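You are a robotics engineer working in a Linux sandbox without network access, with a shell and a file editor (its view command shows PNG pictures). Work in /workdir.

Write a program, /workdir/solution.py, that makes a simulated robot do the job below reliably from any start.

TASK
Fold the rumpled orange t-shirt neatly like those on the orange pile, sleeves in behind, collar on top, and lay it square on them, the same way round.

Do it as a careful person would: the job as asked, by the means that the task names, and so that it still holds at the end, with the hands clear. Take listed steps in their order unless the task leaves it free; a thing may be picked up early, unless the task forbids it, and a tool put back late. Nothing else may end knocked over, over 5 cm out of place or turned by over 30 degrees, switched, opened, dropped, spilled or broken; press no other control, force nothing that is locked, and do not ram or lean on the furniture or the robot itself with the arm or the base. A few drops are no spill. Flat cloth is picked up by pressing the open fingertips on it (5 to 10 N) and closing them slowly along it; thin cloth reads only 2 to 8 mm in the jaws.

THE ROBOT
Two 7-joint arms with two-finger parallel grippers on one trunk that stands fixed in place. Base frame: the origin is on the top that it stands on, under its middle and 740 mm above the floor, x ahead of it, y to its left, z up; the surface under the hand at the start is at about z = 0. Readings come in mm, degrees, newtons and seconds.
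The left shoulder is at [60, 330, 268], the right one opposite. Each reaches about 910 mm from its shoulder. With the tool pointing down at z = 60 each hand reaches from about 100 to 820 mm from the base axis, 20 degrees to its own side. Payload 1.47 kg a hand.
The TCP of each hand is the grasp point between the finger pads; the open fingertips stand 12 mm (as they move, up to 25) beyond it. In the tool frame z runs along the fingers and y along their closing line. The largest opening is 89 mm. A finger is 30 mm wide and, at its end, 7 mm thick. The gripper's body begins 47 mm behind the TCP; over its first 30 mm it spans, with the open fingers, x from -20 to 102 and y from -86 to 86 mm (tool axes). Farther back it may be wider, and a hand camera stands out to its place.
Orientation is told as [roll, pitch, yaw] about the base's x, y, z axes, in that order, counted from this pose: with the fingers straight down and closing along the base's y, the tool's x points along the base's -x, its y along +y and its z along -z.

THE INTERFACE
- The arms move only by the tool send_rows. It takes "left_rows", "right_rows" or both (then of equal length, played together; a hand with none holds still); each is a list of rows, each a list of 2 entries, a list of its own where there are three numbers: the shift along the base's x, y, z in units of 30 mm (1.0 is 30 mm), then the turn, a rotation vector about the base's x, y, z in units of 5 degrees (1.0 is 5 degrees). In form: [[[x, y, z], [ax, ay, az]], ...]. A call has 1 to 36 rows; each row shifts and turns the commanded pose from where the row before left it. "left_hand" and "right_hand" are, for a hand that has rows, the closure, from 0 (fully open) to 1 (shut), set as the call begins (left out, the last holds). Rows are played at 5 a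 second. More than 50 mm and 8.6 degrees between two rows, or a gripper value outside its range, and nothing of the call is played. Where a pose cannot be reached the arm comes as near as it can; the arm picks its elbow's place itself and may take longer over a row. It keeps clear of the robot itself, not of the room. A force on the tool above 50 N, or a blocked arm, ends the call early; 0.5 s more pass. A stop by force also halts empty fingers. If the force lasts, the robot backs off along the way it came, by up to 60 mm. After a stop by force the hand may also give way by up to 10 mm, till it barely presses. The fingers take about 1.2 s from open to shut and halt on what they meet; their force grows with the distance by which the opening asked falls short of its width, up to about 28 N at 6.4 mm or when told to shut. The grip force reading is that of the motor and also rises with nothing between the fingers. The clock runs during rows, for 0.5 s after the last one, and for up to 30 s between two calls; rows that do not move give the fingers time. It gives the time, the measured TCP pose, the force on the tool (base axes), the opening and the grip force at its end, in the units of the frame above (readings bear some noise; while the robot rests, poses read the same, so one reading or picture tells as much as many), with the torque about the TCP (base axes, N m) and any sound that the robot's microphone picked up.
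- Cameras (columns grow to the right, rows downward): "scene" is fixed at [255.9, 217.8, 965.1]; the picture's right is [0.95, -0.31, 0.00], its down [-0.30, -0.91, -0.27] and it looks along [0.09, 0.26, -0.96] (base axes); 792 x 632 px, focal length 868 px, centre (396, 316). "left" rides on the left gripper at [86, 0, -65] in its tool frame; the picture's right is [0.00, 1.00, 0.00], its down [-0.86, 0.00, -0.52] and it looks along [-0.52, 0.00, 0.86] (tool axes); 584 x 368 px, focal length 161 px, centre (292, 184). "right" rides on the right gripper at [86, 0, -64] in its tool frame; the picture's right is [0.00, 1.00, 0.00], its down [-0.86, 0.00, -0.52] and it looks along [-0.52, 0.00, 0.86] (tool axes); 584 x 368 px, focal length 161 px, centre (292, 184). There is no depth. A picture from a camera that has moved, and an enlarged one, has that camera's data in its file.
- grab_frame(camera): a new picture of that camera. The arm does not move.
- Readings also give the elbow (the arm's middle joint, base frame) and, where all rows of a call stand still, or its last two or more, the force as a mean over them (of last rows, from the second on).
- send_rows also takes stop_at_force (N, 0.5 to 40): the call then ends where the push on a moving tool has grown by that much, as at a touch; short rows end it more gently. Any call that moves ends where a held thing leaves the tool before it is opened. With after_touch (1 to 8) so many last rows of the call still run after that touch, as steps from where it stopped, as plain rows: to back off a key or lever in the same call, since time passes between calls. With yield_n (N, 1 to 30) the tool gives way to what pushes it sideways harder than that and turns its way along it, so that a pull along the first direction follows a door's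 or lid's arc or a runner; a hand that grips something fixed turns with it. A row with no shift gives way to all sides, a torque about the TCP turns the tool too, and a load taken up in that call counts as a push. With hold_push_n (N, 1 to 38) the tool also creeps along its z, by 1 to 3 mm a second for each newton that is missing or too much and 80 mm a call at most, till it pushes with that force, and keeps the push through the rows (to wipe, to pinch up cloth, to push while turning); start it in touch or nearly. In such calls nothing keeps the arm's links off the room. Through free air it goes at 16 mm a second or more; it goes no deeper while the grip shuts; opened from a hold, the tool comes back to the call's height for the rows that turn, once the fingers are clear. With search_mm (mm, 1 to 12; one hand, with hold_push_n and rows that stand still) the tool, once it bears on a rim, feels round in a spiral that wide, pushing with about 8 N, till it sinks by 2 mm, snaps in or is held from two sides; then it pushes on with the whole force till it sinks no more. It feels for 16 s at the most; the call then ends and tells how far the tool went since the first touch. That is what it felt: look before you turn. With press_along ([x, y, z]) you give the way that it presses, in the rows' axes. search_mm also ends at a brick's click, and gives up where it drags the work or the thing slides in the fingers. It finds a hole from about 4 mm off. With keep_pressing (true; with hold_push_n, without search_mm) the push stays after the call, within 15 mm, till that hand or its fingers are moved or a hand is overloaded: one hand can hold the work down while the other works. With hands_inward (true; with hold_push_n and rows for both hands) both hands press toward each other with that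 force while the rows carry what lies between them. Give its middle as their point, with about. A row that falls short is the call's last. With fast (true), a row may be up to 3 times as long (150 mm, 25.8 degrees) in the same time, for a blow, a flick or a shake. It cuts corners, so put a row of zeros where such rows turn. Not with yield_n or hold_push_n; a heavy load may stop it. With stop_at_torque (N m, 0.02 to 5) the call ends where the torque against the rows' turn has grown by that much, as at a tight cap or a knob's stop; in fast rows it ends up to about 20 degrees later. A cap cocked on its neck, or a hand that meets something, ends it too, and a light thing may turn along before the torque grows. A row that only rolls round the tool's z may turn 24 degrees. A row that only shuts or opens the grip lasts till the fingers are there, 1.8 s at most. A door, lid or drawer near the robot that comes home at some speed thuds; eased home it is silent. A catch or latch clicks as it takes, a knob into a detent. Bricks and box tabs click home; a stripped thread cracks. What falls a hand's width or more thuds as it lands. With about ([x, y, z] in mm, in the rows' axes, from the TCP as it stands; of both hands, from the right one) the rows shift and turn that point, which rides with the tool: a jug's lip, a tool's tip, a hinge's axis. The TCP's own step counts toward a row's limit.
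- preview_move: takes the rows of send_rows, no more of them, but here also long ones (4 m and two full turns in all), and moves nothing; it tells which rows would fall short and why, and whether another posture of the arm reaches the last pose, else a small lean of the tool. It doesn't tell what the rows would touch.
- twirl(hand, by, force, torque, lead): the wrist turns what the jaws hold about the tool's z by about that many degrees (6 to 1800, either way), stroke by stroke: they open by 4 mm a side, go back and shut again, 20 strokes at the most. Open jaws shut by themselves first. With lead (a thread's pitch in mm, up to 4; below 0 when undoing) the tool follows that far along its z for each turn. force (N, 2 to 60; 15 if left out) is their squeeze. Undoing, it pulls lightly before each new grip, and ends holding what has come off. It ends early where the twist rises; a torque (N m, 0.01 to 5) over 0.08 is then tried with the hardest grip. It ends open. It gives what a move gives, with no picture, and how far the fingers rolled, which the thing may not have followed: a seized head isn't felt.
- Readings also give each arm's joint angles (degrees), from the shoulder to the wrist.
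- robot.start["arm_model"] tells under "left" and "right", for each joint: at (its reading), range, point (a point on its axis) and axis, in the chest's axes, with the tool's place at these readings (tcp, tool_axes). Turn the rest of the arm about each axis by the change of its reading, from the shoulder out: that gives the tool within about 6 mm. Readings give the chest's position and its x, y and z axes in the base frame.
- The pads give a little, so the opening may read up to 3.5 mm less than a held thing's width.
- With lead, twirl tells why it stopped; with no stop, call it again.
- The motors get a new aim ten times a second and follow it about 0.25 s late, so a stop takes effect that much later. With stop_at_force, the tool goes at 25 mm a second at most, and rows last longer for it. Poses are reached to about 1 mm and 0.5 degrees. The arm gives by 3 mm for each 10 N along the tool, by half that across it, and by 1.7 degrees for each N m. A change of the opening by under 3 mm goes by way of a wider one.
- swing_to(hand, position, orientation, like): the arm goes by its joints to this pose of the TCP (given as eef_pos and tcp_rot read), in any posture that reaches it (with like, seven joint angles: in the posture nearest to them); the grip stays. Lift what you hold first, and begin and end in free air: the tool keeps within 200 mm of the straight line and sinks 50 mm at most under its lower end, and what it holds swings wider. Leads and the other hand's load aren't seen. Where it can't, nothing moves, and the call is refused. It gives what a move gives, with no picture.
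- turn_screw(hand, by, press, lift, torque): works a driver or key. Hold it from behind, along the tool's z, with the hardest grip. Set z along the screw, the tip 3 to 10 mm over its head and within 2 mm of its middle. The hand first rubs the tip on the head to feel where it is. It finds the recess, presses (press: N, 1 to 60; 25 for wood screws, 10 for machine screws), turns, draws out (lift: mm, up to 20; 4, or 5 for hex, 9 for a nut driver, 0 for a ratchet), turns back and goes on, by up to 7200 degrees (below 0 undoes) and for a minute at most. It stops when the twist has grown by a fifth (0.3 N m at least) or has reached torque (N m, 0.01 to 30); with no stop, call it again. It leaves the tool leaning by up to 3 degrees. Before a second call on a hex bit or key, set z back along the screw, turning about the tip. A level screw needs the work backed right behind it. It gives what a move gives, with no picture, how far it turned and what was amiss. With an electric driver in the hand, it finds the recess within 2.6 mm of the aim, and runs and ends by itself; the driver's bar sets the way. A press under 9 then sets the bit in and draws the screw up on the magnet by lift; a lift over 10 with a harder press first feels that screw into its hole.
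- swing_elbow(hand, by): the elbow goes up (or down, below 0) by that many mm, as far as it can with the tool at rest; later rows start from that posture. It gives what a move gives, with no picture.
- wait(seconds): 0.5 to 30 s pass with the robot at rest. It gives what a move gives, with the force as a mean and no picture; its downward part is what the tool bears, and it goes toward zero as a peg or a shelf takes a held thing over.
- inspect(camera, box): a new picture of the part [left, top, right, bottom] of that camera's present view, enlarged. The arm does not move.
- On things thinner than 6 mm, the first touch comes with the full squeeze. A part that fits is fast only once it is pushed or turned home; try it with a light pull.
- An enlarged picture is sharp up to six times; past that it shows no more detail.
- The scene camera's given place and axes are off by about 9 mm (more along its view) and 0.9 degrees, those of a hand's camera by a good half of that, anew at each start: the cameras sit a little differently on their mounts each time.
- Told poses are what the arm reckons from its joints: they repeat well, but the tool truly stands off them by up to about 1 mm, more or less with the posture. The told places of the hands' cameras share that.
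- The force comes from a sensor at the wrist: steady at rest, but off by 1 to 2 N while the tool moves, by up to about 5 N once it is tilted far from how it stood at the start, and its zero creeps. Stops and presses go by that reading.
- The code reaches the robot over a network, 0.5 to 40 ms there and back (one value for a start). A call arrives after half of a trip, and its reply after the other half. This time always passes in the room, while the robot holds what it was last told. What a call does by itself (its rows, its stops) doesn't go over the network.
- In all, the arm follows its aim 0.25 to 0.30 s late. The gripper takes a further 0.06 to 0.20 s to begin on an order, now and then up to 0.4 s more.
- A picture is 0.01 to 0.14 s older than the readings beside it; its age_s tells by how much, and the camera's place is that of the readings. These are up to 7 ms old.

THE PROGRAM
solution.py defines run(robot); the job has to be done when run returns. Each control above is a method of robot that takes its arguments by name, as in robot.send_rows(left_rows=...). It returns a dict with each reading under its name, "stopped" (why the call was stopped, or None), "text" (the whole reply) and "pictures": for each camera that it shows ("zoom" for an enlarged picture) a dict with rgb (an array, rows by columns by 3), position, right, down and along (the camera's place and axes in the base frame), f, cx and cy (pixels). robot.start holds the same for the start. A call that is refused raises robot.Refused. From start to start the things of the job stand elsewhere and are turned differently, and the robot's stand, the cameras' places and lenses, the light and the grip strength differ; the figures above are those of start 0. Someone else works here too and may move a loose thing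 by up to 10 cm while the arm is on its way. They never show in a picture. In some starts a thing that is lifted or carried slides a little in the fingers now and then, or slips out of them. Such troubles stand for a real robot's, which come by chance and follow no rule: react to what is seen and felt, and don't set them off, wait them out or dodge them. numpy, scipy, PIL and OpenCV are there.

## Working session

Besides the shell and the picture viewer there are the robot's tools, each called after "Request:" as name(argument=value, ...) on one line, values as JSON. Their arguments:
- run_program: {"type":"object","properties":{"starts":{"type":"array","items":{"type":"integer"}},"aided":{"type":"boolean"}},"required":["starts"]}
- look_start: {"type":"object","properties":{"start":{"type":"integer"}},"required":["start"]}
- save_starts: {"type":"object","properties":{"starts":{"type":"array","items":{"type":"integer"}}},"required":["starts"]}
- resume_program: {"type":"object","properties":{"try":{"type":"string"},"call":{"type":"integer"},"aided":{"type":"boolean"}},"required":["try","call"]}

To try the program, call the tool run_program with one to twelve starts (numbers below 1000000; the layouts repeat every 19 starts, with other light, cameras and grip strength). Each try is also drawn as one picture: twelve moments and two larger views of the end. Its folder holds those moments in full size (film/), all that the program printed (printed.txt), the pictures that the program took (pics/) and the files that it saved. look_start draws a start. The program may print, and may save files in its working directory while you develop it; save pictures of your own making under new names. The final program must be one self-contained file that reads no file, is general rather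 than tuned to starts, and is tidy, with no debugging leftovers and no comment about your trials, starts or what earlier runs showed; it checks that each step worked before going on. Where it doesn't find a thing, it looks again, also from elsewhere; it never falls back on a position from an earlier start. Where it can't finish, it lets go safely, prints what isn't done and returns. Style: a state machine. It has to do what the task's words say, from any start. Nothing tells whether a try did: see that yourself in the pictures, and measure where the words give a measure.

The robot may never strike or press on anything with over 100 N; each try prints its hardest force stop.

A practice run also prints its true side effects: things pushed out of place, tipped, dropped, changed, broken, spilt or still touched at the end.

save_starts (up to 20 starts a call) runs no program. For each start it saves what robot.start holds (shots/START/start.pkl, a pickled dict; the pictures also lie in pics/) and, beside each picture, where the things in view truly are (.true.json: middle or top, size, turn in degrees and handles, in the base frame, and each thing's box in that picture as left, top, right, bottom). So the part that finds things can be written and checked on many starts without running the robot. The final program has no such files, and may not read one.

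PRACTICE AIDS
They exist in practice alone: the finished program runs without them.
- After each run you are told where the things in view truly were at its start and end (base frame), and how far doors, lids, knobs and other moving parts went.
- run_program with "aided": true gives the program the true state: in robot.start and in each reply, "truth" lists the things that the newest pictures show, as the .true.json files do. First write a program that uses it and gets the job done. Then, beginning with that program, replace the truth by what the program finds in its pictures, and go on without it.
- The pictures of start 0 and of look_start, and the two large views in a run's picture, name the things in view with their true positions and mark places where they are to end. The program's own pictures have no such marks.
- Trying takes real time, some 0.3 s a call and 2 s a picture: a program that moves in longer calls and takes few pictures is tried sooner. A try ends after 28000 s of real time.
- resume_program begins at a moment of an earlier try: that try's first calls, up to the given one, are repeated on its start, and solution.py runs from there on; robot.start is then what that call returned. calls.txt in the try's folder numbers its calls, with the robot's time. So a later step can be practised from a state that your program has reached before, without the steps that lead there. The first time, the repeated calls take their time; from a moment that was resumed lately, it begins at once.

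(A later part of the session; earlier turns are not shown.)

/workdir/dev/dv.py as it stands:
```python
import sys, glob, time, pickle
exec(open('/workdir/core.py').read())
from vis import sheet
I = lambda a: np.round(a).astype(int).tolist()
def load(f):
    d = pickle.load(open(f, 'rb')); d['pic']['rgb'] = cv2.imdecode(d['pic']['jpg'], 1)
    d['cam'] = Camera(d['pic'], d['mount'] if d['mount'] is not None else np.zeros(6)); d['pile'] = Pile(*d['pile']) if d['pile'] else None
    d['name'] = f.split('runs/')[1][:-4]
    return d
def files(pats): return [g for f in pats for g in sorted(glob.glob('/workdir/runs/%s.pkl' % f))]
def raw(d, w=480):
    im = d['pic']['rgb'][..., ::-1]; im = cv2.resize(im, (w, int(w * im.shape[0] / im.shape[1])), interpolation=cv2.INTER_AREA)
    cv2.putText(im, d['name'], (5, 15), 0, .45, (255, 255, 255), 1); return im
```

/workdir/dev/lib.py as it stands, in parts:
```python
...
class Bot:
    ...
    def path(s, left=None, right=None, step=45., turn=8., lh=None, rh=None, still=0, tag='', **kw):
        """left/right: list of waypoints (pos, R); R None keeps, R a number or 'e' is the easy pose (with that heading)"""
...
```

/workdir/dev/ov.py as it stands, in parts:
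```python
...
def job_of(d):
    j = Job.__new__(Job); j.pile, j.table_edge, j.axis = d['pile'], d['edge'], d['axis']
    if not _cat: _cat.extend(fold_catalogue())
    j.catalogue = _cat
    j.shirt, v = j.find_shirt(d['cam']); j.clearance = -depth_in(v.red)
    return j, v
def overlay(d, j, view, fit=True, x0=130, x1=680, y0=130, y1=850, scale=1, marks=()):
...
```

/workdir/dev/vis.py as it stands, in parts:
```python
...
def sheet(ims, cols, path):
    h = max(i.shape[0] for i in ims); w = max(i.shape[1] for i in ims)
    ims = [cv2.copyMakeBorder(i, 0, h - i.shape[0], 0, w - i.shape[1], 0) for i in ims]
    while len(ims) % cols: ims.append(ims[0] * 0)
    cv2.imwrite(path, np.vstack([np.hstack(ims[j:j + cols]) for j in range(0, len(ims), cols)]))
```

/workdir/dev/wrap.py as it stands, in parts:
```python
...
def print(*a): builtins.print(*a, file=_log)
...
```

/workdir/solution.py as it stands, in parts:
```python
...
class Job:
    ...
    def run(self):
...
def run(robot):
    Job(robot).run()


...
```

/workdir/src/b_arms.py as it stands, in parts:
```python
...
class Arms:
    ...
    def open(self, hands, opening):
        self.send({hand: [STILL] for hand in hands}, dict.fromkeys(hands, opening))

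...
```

```bash
cd /workdir; ls shots | tr '\n' ' '; python3 - <<'E'
import json,glob,numpy as np
for k in range(19):
    fs=glob.glob(f'/workdir/shots/{k}/**/*.true.json',recursive=True)
    T={}
    for f in fs:
        j=json.load(open(f))
        for t in (j if isinstance(j,list) else j.get('things',j)):
            T[t['name']]=t
    if k==12:
        for n,t in T.items(): print(n,{a:b for a,b in t.items() if a not in('box',)})
    print(k,[(n[:14],np.round(t['centre'][:2]).astype(int).tolist(),round(t.get('yaw',0))) for n,t in T.items() if 'centre' in t and not n.startswith('folded')])
E
```

```text
0 1 10 11 12 13 14 15 16 17 18 2 3 4 5 6 7 8 9 0 [('orange t-shirt', [392, 481], 0), ('shirt board', [316, 54], 76), ('red terry clot', [223, 747], 0)]
1 [('orange t-shirt', [392, 481], 0), ('shirt board', [342, -30], 113)]
2 [('orange t-shirt', [392, 481], 0), ('shirt board', [311, 45], 112)]
3 [('orange t-shirt', [392, 481], 0), ('shirt board', [352, -49], 78), ('red terry clot', [223, 747], 0)]
4 [('orange t-shirt', [392, 481], 0), ('shirt board', [314, 56], 114), ('red terry clot', [223, 747], 0)]
5 [('orange t-shirt', [392, 481], 0), ('shirt board', [353, 80], 99)]
6 [('orange t-shirt', [392, 481], 0), ('shirt board', [304, -67], 62)]
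7 [('orange t-shirt', [392, 481], 0), ('shirt board', [312, -57], 112)]
8 [('orange t-shirt', [392, 481], 0), ('shirt board', [337, 24], 78)]
9 [('orange t-shirt', [392, 481], 0), ('shirt board', [354, 47], 64), ('red terry clot', [223, 747], 0)]
10 [('orange t-shirt', [392, 481], 0), ('shirt board', [308, 26], 108)]
11 [('orange t-shirt', [392, 481], 0), ('shirt board', [350, 27], 73)]
orange t-shirt {'name': 'orange t-shirt', 'centre': [392.0, 481.0, 35.0], 'corners': [[477.0, 443.0, 10.0], [460.0, 590.0, 4.0], [292.0, 509.0, 6.0], [326.0, 384.0, 10.0]], 'top_z': 128.0, 'own_corners': [[397.0, 562.0, 2.0], [415.0, 486.0, 1.0], [294.0, 464.0, 1.0], [465.0, 542.0, 3.0]], 'lies_open': 0.17, 'neck': [339.0, 390.0, 2.0]}
folded orange t-shirt {'name': 'folded orange t-shirt', 'centre': [331.0, 114.0, 19.0], 'size': [215.0, 244.0, 21.0], 'yaw': 79.0, 'tilt': 0, 'foot_top_z': [7.0, 31.0]}
shirt board {'name': 'shirt board', 'centre': [335.0, 108.0, 5.0], 'size': [260.0, 310.0, 9.0], 'yaw': 80.0, 'tilt': 0, 'foot_top_z': [0.0, 9.0]}
red terry cloth {'name': 'red terry cloth', 'centre': [223.0, 747.0, 20.0], 'corners': [[343.0, 760.0, 8.0], [165.0, 799.0, 3.0], [119.0, 722.0, 3.0], [305.0, 680.0, 3.0]], 'top_z': 60.0, 'own_corners': [[233.0, 721.0, 3.0], [119.0, 722.0, 3.0], [110.0, 750.0, 3.0], [305.0, 680.0, 3.0]], 'lies_open': 0.26}
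12 [('orange t-shirt', [392, 481], 0), ('shirt board', [335, 108], 80), ('red terry clot', [223, 747], 0)]
13 [('orange t-shirt', [392, 481], 0), ('shirt board', [328, 45], 102), ('red terry clot', [223, 747], 0)]
14 [('orange t-shirt', [392, 481], 0), ('shirt board', [350, 44], 106), ('red terry clot', [223, 747], 0)]
15 [('orange t-shirt', [392, 481], 0), ('shirt board', [343, 21], 67)]
16 [('orange t-shirt', [392, 481], 0), ('shirt board', [310, 67], 114)]
17 [('orange t-shirt', [392, 481], 0), ('shirt board', [351, 90], 91), ('red terry clot', [223, 747], 0)]
18 [('orange t-shirt', [392, 481], 0), ('shirt board', [337, -29], 102), ('red terry clot', [223, 747], 0)]
```

```bash
cd /workdir/dev; python3 ov.py 3 0.7 '026_start12/*assess_left' '026_start10/*near_side_left' '026_start4/*assess_left'
```

```text
(no output)
```

View /workdir/pics/b.jpg

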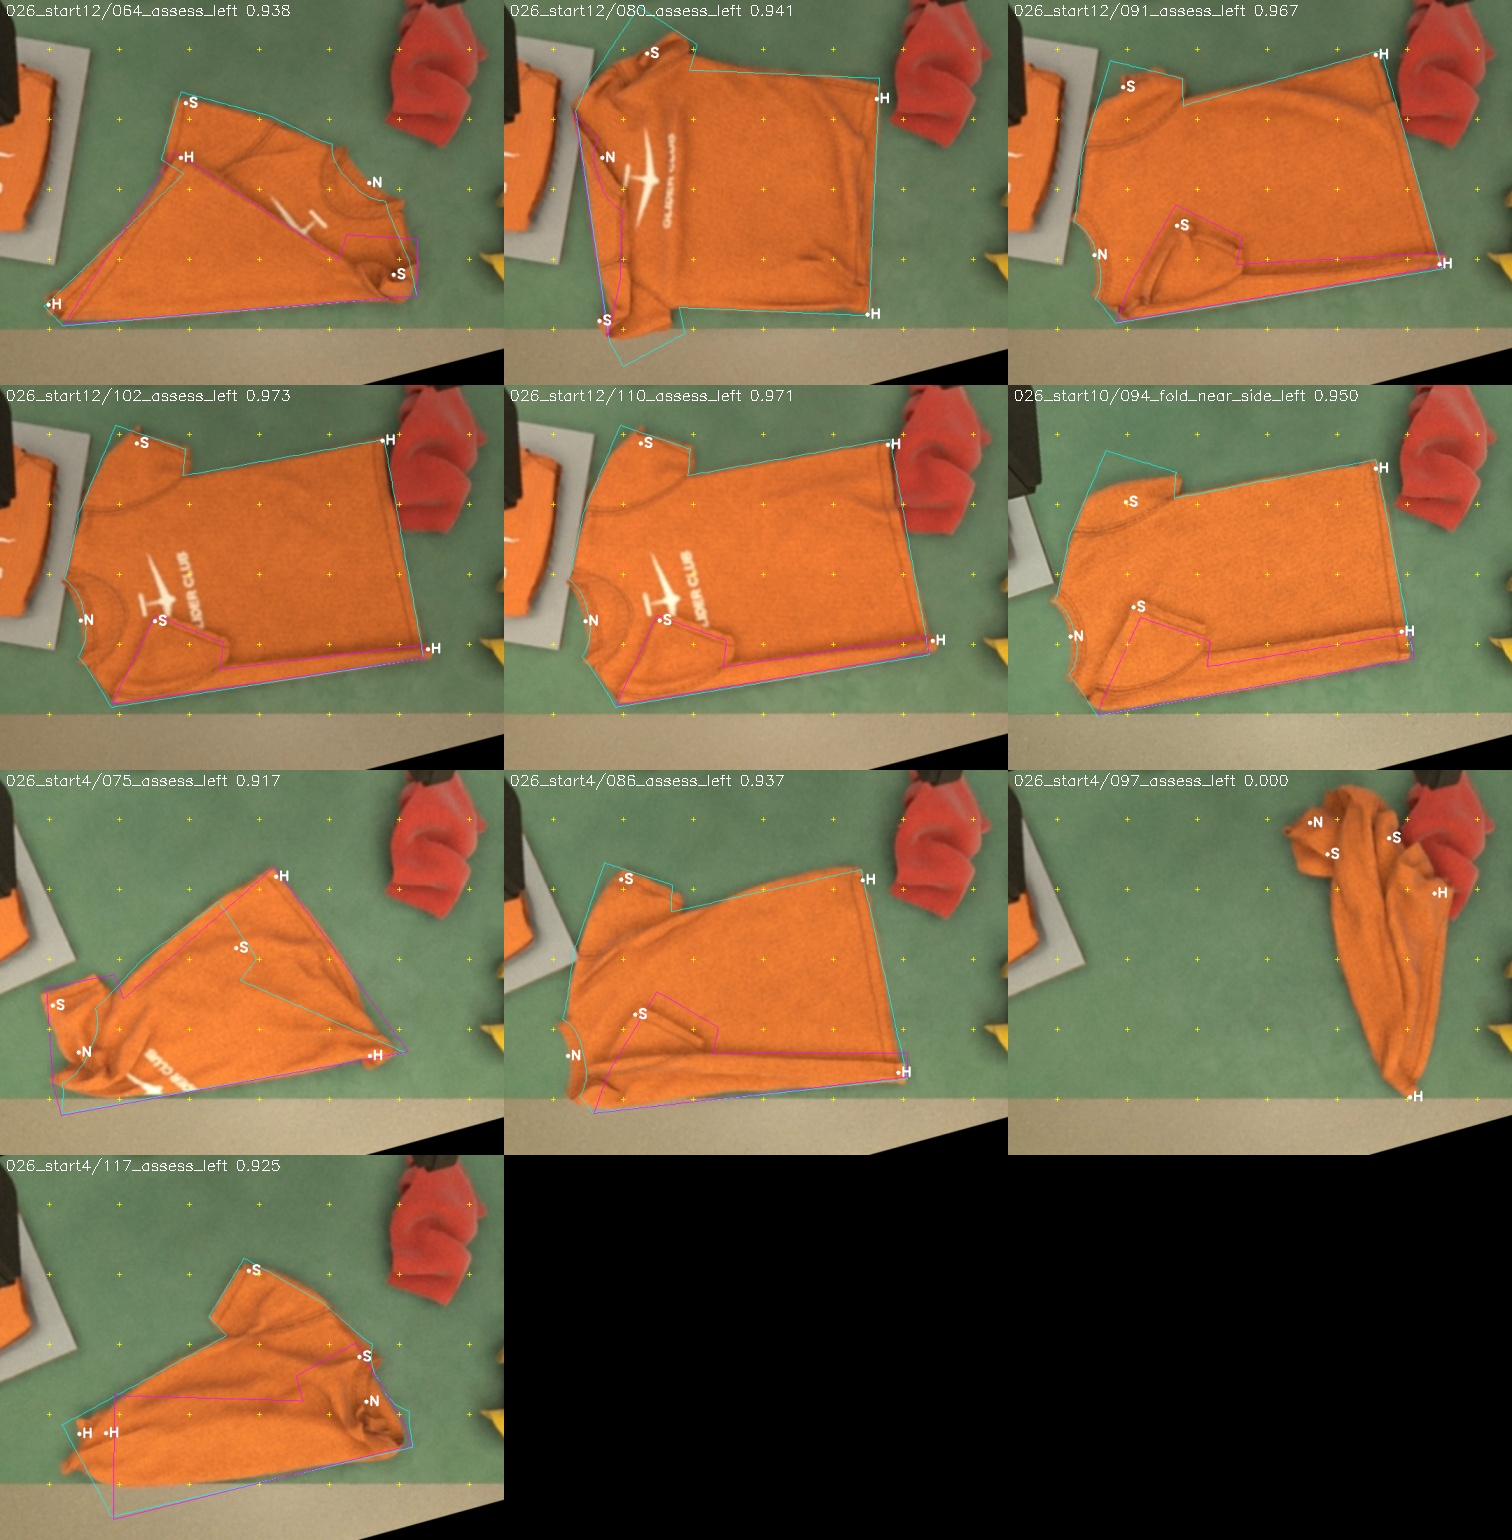

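```bash
cd /workdir/dev; ls ../runs/026_start{1,5,6,8}/*lay_on_pile_left.pkl; python3 - <<'E'
from ov import *
ims=[]
for s in (1,5,6,8):
    for f in [files(['026_start%d/*near_side_left'%s])[0], files(['026_start%d/*lay_on_pile_left'%s])[0]]:
        d=load(f); j,v=job_of(d); ims.append(overlay(d,j,v,x0=150,x1=630,y0=150,y1=780,scale=1.15))
sheet(ims,2,'/workdir/pics/b.jpg')
E
```

```text
../runs/026_start1/114_lay_on_pile_left.pkl
../runs/026_start1/121_lay_on_pile_left.pkl
../runs/026_start5/115_lay_on_pile_left.pkl
../runs/026_start5/122_lay_on_pile_left.pkl
../runs/026_start6/094_lay_on_pile_left.pkl
../runs/026_start6/105_lay_on_pile_left.pkl
../runs/026_start8/112_lay_on_pile_left.pkl
```

View /workdir/pics/b.jpg

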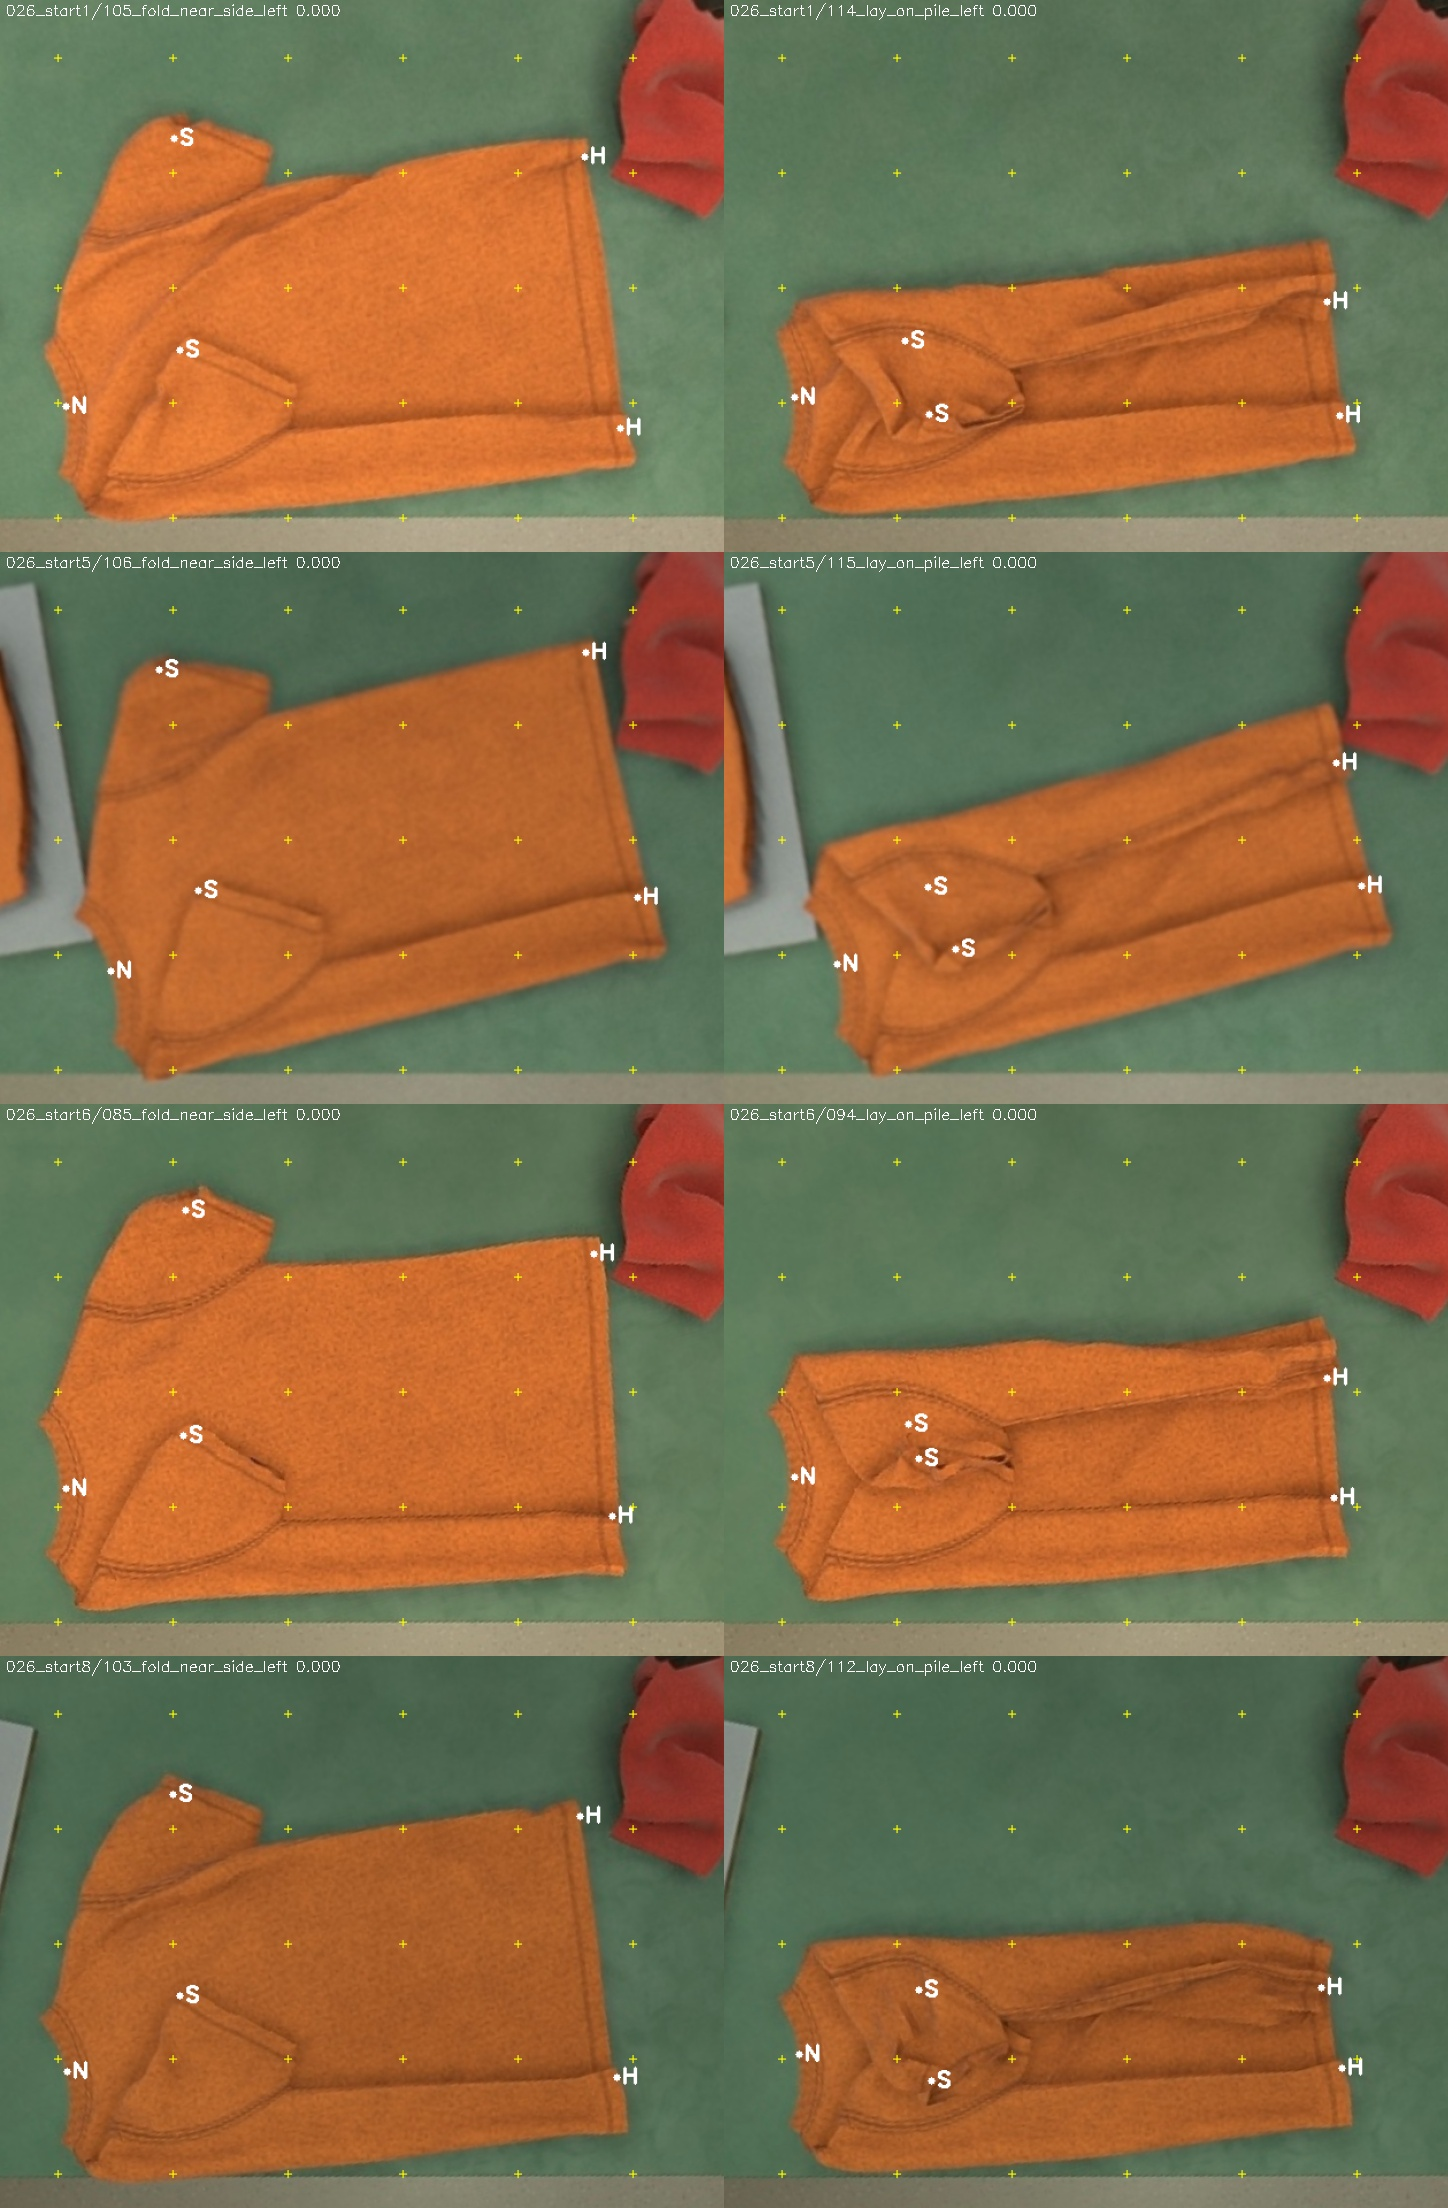

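```bash
cd /workdir/runs; for r in 01[0-9]_start2 02[0-2]_start2 023_start4 024_start4; do echo "=== $r  $(wc -l < $r/calls.txt) calls; $(ls $r | grep -c pkl) pkl"; python3 - "$r" <<'E'
import sys,re
s=open(sys.argv[1]+'/solution.py').read()
i=s.rfind('def run(')
t=s[i:]
print(len(t.split('\n')), 'lines in run;', [m for m in re.findall(r'def (\w+)',s) if re.search('near|f2|F2|fold',m)])
E
done; ls 016_start2 017_start2 018_start2 019_start2 | head -80
```

```text
=== 010_start2  57 calls; 4 pkl
19 lines in run; []
=== 011_start2  71 calls; 3 pkl
17 lines in run; []
=== 012_start2  81 calls; 2 pkl
12 lines in run; []
=== 013_start2  91 calls; 2 pkl
11 lines in run; []
=== 014_start2  100 calls; 1 pkl
11 lines in run; []
=== 015_start2  112 calls; 3 pkl
12 lines in run; []
=== 016_start2  126 calls; 4 pkl
16 lines in run; []
=== 017_start2  46 calls; 2 pkl
21 lines in run; []
=== 018_start2  58 calls; 2 pkl
16 lines in run; []
=== 019_start2  67 calls; 1 pkl
12 lines in run; []
=== 020_start2  70 calls; 3 pkl
15 lines in run; []
=== 021_start2  87 calls; 6 pkl
21 lines in run; []
=== 022_start2  88 calls; 7 pkl
26 lines in run; []
=== 023_start4  49 calls; 23 pkl
17 lines in run; ['fold_catalogue', 'fold_line', 'fold_far_side', 'fold_near_side']
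=== 024_start4  38 calls; 16 pkl
17 lines in run; ['fold_catalogue', 'fold_line', 'fold_far_side', 'fold_near_side']
016_start2:
006_s.jpg
006_s.pkl
008_s.jpg
008_s.pkl
010_s.jpg
010_s.pkl
014_end_raw.jpg
014_end_raw.pkl
calls.txt
film
film.png
log.txt
pics
printed.txt
solution.py

017_start2:
012_s.jpg
012_s.pkl
017_flat.jpg
017_flat.pkl
calls.txt
film
film.png
log.txt
pics
printed.txt
solution.py

018_start2:
007_s.jpg
007_s.pkl
012_flat.jpg
012_flat.pkl
calls.txt
film
film.png
log.txt
pics
printed.txt
solution.py

019_start2:
009_flapB.jpg
009_flapB.pkl
calls.txt
film
film.png
log.txt
pics
printed.txt
solution.py
```

```bash
cd /workdir/runs; for r in 012 013 014 015 019 020; do echo "=== $r"; python3 - "${r}_start2" <<'E'
import sys,re
s=open(sys.argv[1]+'/solution.py').read()
i=s.rfind('def run(')
print(s[i:])
E
ls ${r}_start2/*.jpg; done
```

```text
=== 012
def run(robot):
    b = Bot(robot)
    b.path(left=[((440, 640, 250), tool(60, 0))], right=[((420, 200, 200), tool(70, 5))])
    pinch2(b, left=((422, 690), 80, 0), right=((432, 272), 75, 0))
    b.truth()
    L = 420
    both(b, [(450, 690, 200), (600, 690, 420), (640, 670, 400), (620, 670, 350), (420, 680, 90), (330, 675, 10)],
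            [(450, 272, 200), (570, 272, 420), (610, 250, 400), (590, 250, 350), (330, 272, 90), (230, 268, 10)], 70, 62, tag='lay', step=35)
    b.truth(); b.snap('scene', 's')
    release(b, (-1, 0))
    top(b, 'lay')

012_start2/006_s.jpg
012_start2/010_lay.jpg
=== 013
def run(robot):
    b = Bot(robot)
    b.path(left=[((390, 640, 250), tool(65, 0))], right=[((320, 200, 200), tool(75, 5))])
    pinch2(b, left=((365, 683), 80, 0), right=((288, 257), 80, 0))
    b.truth()
    both(b, [(350, 688, 150), (260, 700, 390), (185, 704, 380), (185, 704, 355), (500, 704, 45), (545, 704, 8)],
            [(290, 260, 150), (240, 268, 390), (190, 270, 380), (190, 270, 355), (500, 270, 45), (545, 270, 8)], 75, 72, tag='lay', step=35)
    b.truth(); b.snap('scene', 's')
    release(b, (1, 0))
    top(b, 'lay')

013_start2/006_s.jpg
013_start2/010_lay.jpg
=== 014
def run(robot):
    b = Bot(robot)
    b.path(left=[((280, 600, 250), tool(70, 0))], right=[((330, 200, 200), tool(75, 5))])
    pinch2(b, left=((214, 612), 80, 0), right=((316, 276), 80, 0))
    b.truth()
    both(b, [(250, 612, 55), (330, 612, 95), (410, 612, 75), (466, 612, 22)],
            [(335, 276, 22), (365, 276, 36), (392, 276, 30), (407, 276, 14)], 78, 78, tag='fold', step=25)
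    b.truth()
    release(b, (1, 0))
    top(b, 'flapB')

014_start2/009_flapB.jpg
=== 015
def run(robot):
    b = Bot(robot)
    b.path(left=[((460, 300, 250), tool(0, 0))], right=[((380, -50, 250), 'e')])
    pinch2(b, left=((457, 268), 0, 0))
    b.truth()
    b.path(left=tips('left', [(457, 300, 50), (457, 390, 105), (455, 500, 115)], 0), tag='fold', step=25)
    b.snap('scene', 's')
    b.path(left=tips('left', [(453, 600, 100), (452, 685, 35)], 0), tag='fold', step=25)
    b.truth(); b.snap('scene', 's')
    release(b, (0, 1), hands=['left'])
    top(b, 'half')

015_start2/006_s.jpg
015_start2/008_s.jpg
015_start2/012_half.jpg
=== 019
def run(robot):
    b = Bot(robot)
    b.path(left=[((330, 620, 250), tool(75, 0))], right=[((290, 230, 200), tool(85, 5))])
    pinch2(b, left=((286, 665), 97, 0), right=((262, 332), 92, 0))
    b.truth()
    b.path(left=rolled('left', [(305, 667, 35), (350, 673, 62), (390, 678, 62), (388, 678, 40), (374, 676, 20)], 97, [0, 10, 25, 25, 25]),
           right=tips('right', [(290, 336, 55), (370, 346, 110), (450, 356, 95), (485, 360, 50), (486, 360, 26)], 85), tag='fold', step=25)
    b.truth()
    b.path(left=[(None, None)], right=[(None, None)], lh=0.75, rh=0.75)
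    shift(b, left=[(25, 3, 3), (20, 0, 70)], right=[(30, 3, 0), (15, 0, 70)])
    top(b, 'flapB')

019_start2/009_flapB.jpg
=== 020
def run(robot):
    b = Bot(robot)
    b.path(left=[((330, 620, 250), tool(75, 0))], right=[((290, 230, 200), tool(85, 5))])
    pinch2(b, opening=36, left=((279, 665), 97, 0), right=((260, 332), 92, 0))
    b.truth()
    b.path(left=rolled('left', [(285, 666, 25), (365, 675, 100)], 97, [0, 10]),
           right=tips('right', [(270, 334, 35), (365, 346, 125)], 85), tag='up', step=25)
    b.snap('scene', 's')
    b.path(left=rolled('left', [(352, 674, 60), (356, 674, 35), (366, 675, 20)], 97, [20, 28, 28]),
           right=tips('right', [(410, 351, 100), (450, 356, 65), (482, 360, 28)], 85), tag='down', step=20)
    b.truth(); b.snap('scene', 's')
    b.path(left=[(None, None)], right=[(None, None)], lh=0.78, rh=0.75)
    shift(b, left=[(22, 3, 10), (20, 0, 70)], right=[(30, 3, 0), (15, 0, 70)])
    top(b, 'flapB')

020_start2/006_s.jpg
020_start2/008_s.jpg
020_start2/012_flapB.jpg
```

```bash
cd /workdir/runs; python3 - <<'E'
import cv2,sys
sys.path.insert(0,'../dev')
from vis import sheet
fs=['018_start2/012_flat.jpg','014_start2/009_flapB.jpg','019_start2/009_flapB.jpg','020_start2/012_flapB.jpg','020_start2/006_s.jpg','020_start2/008_s.jpg']
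ims=[]
for f in fs:
    im=cv2.imread(f); im=cv2.resize(im,(700,int(700*im.shape[0]/im.shape[1]))); cv2.putText(im,f,(5,15),0,.5,(255,255,255),1); ims.append(im)
sheet(ims,2,'/workdir/pics/b.jpg')
E
```

```text
(no output)
```

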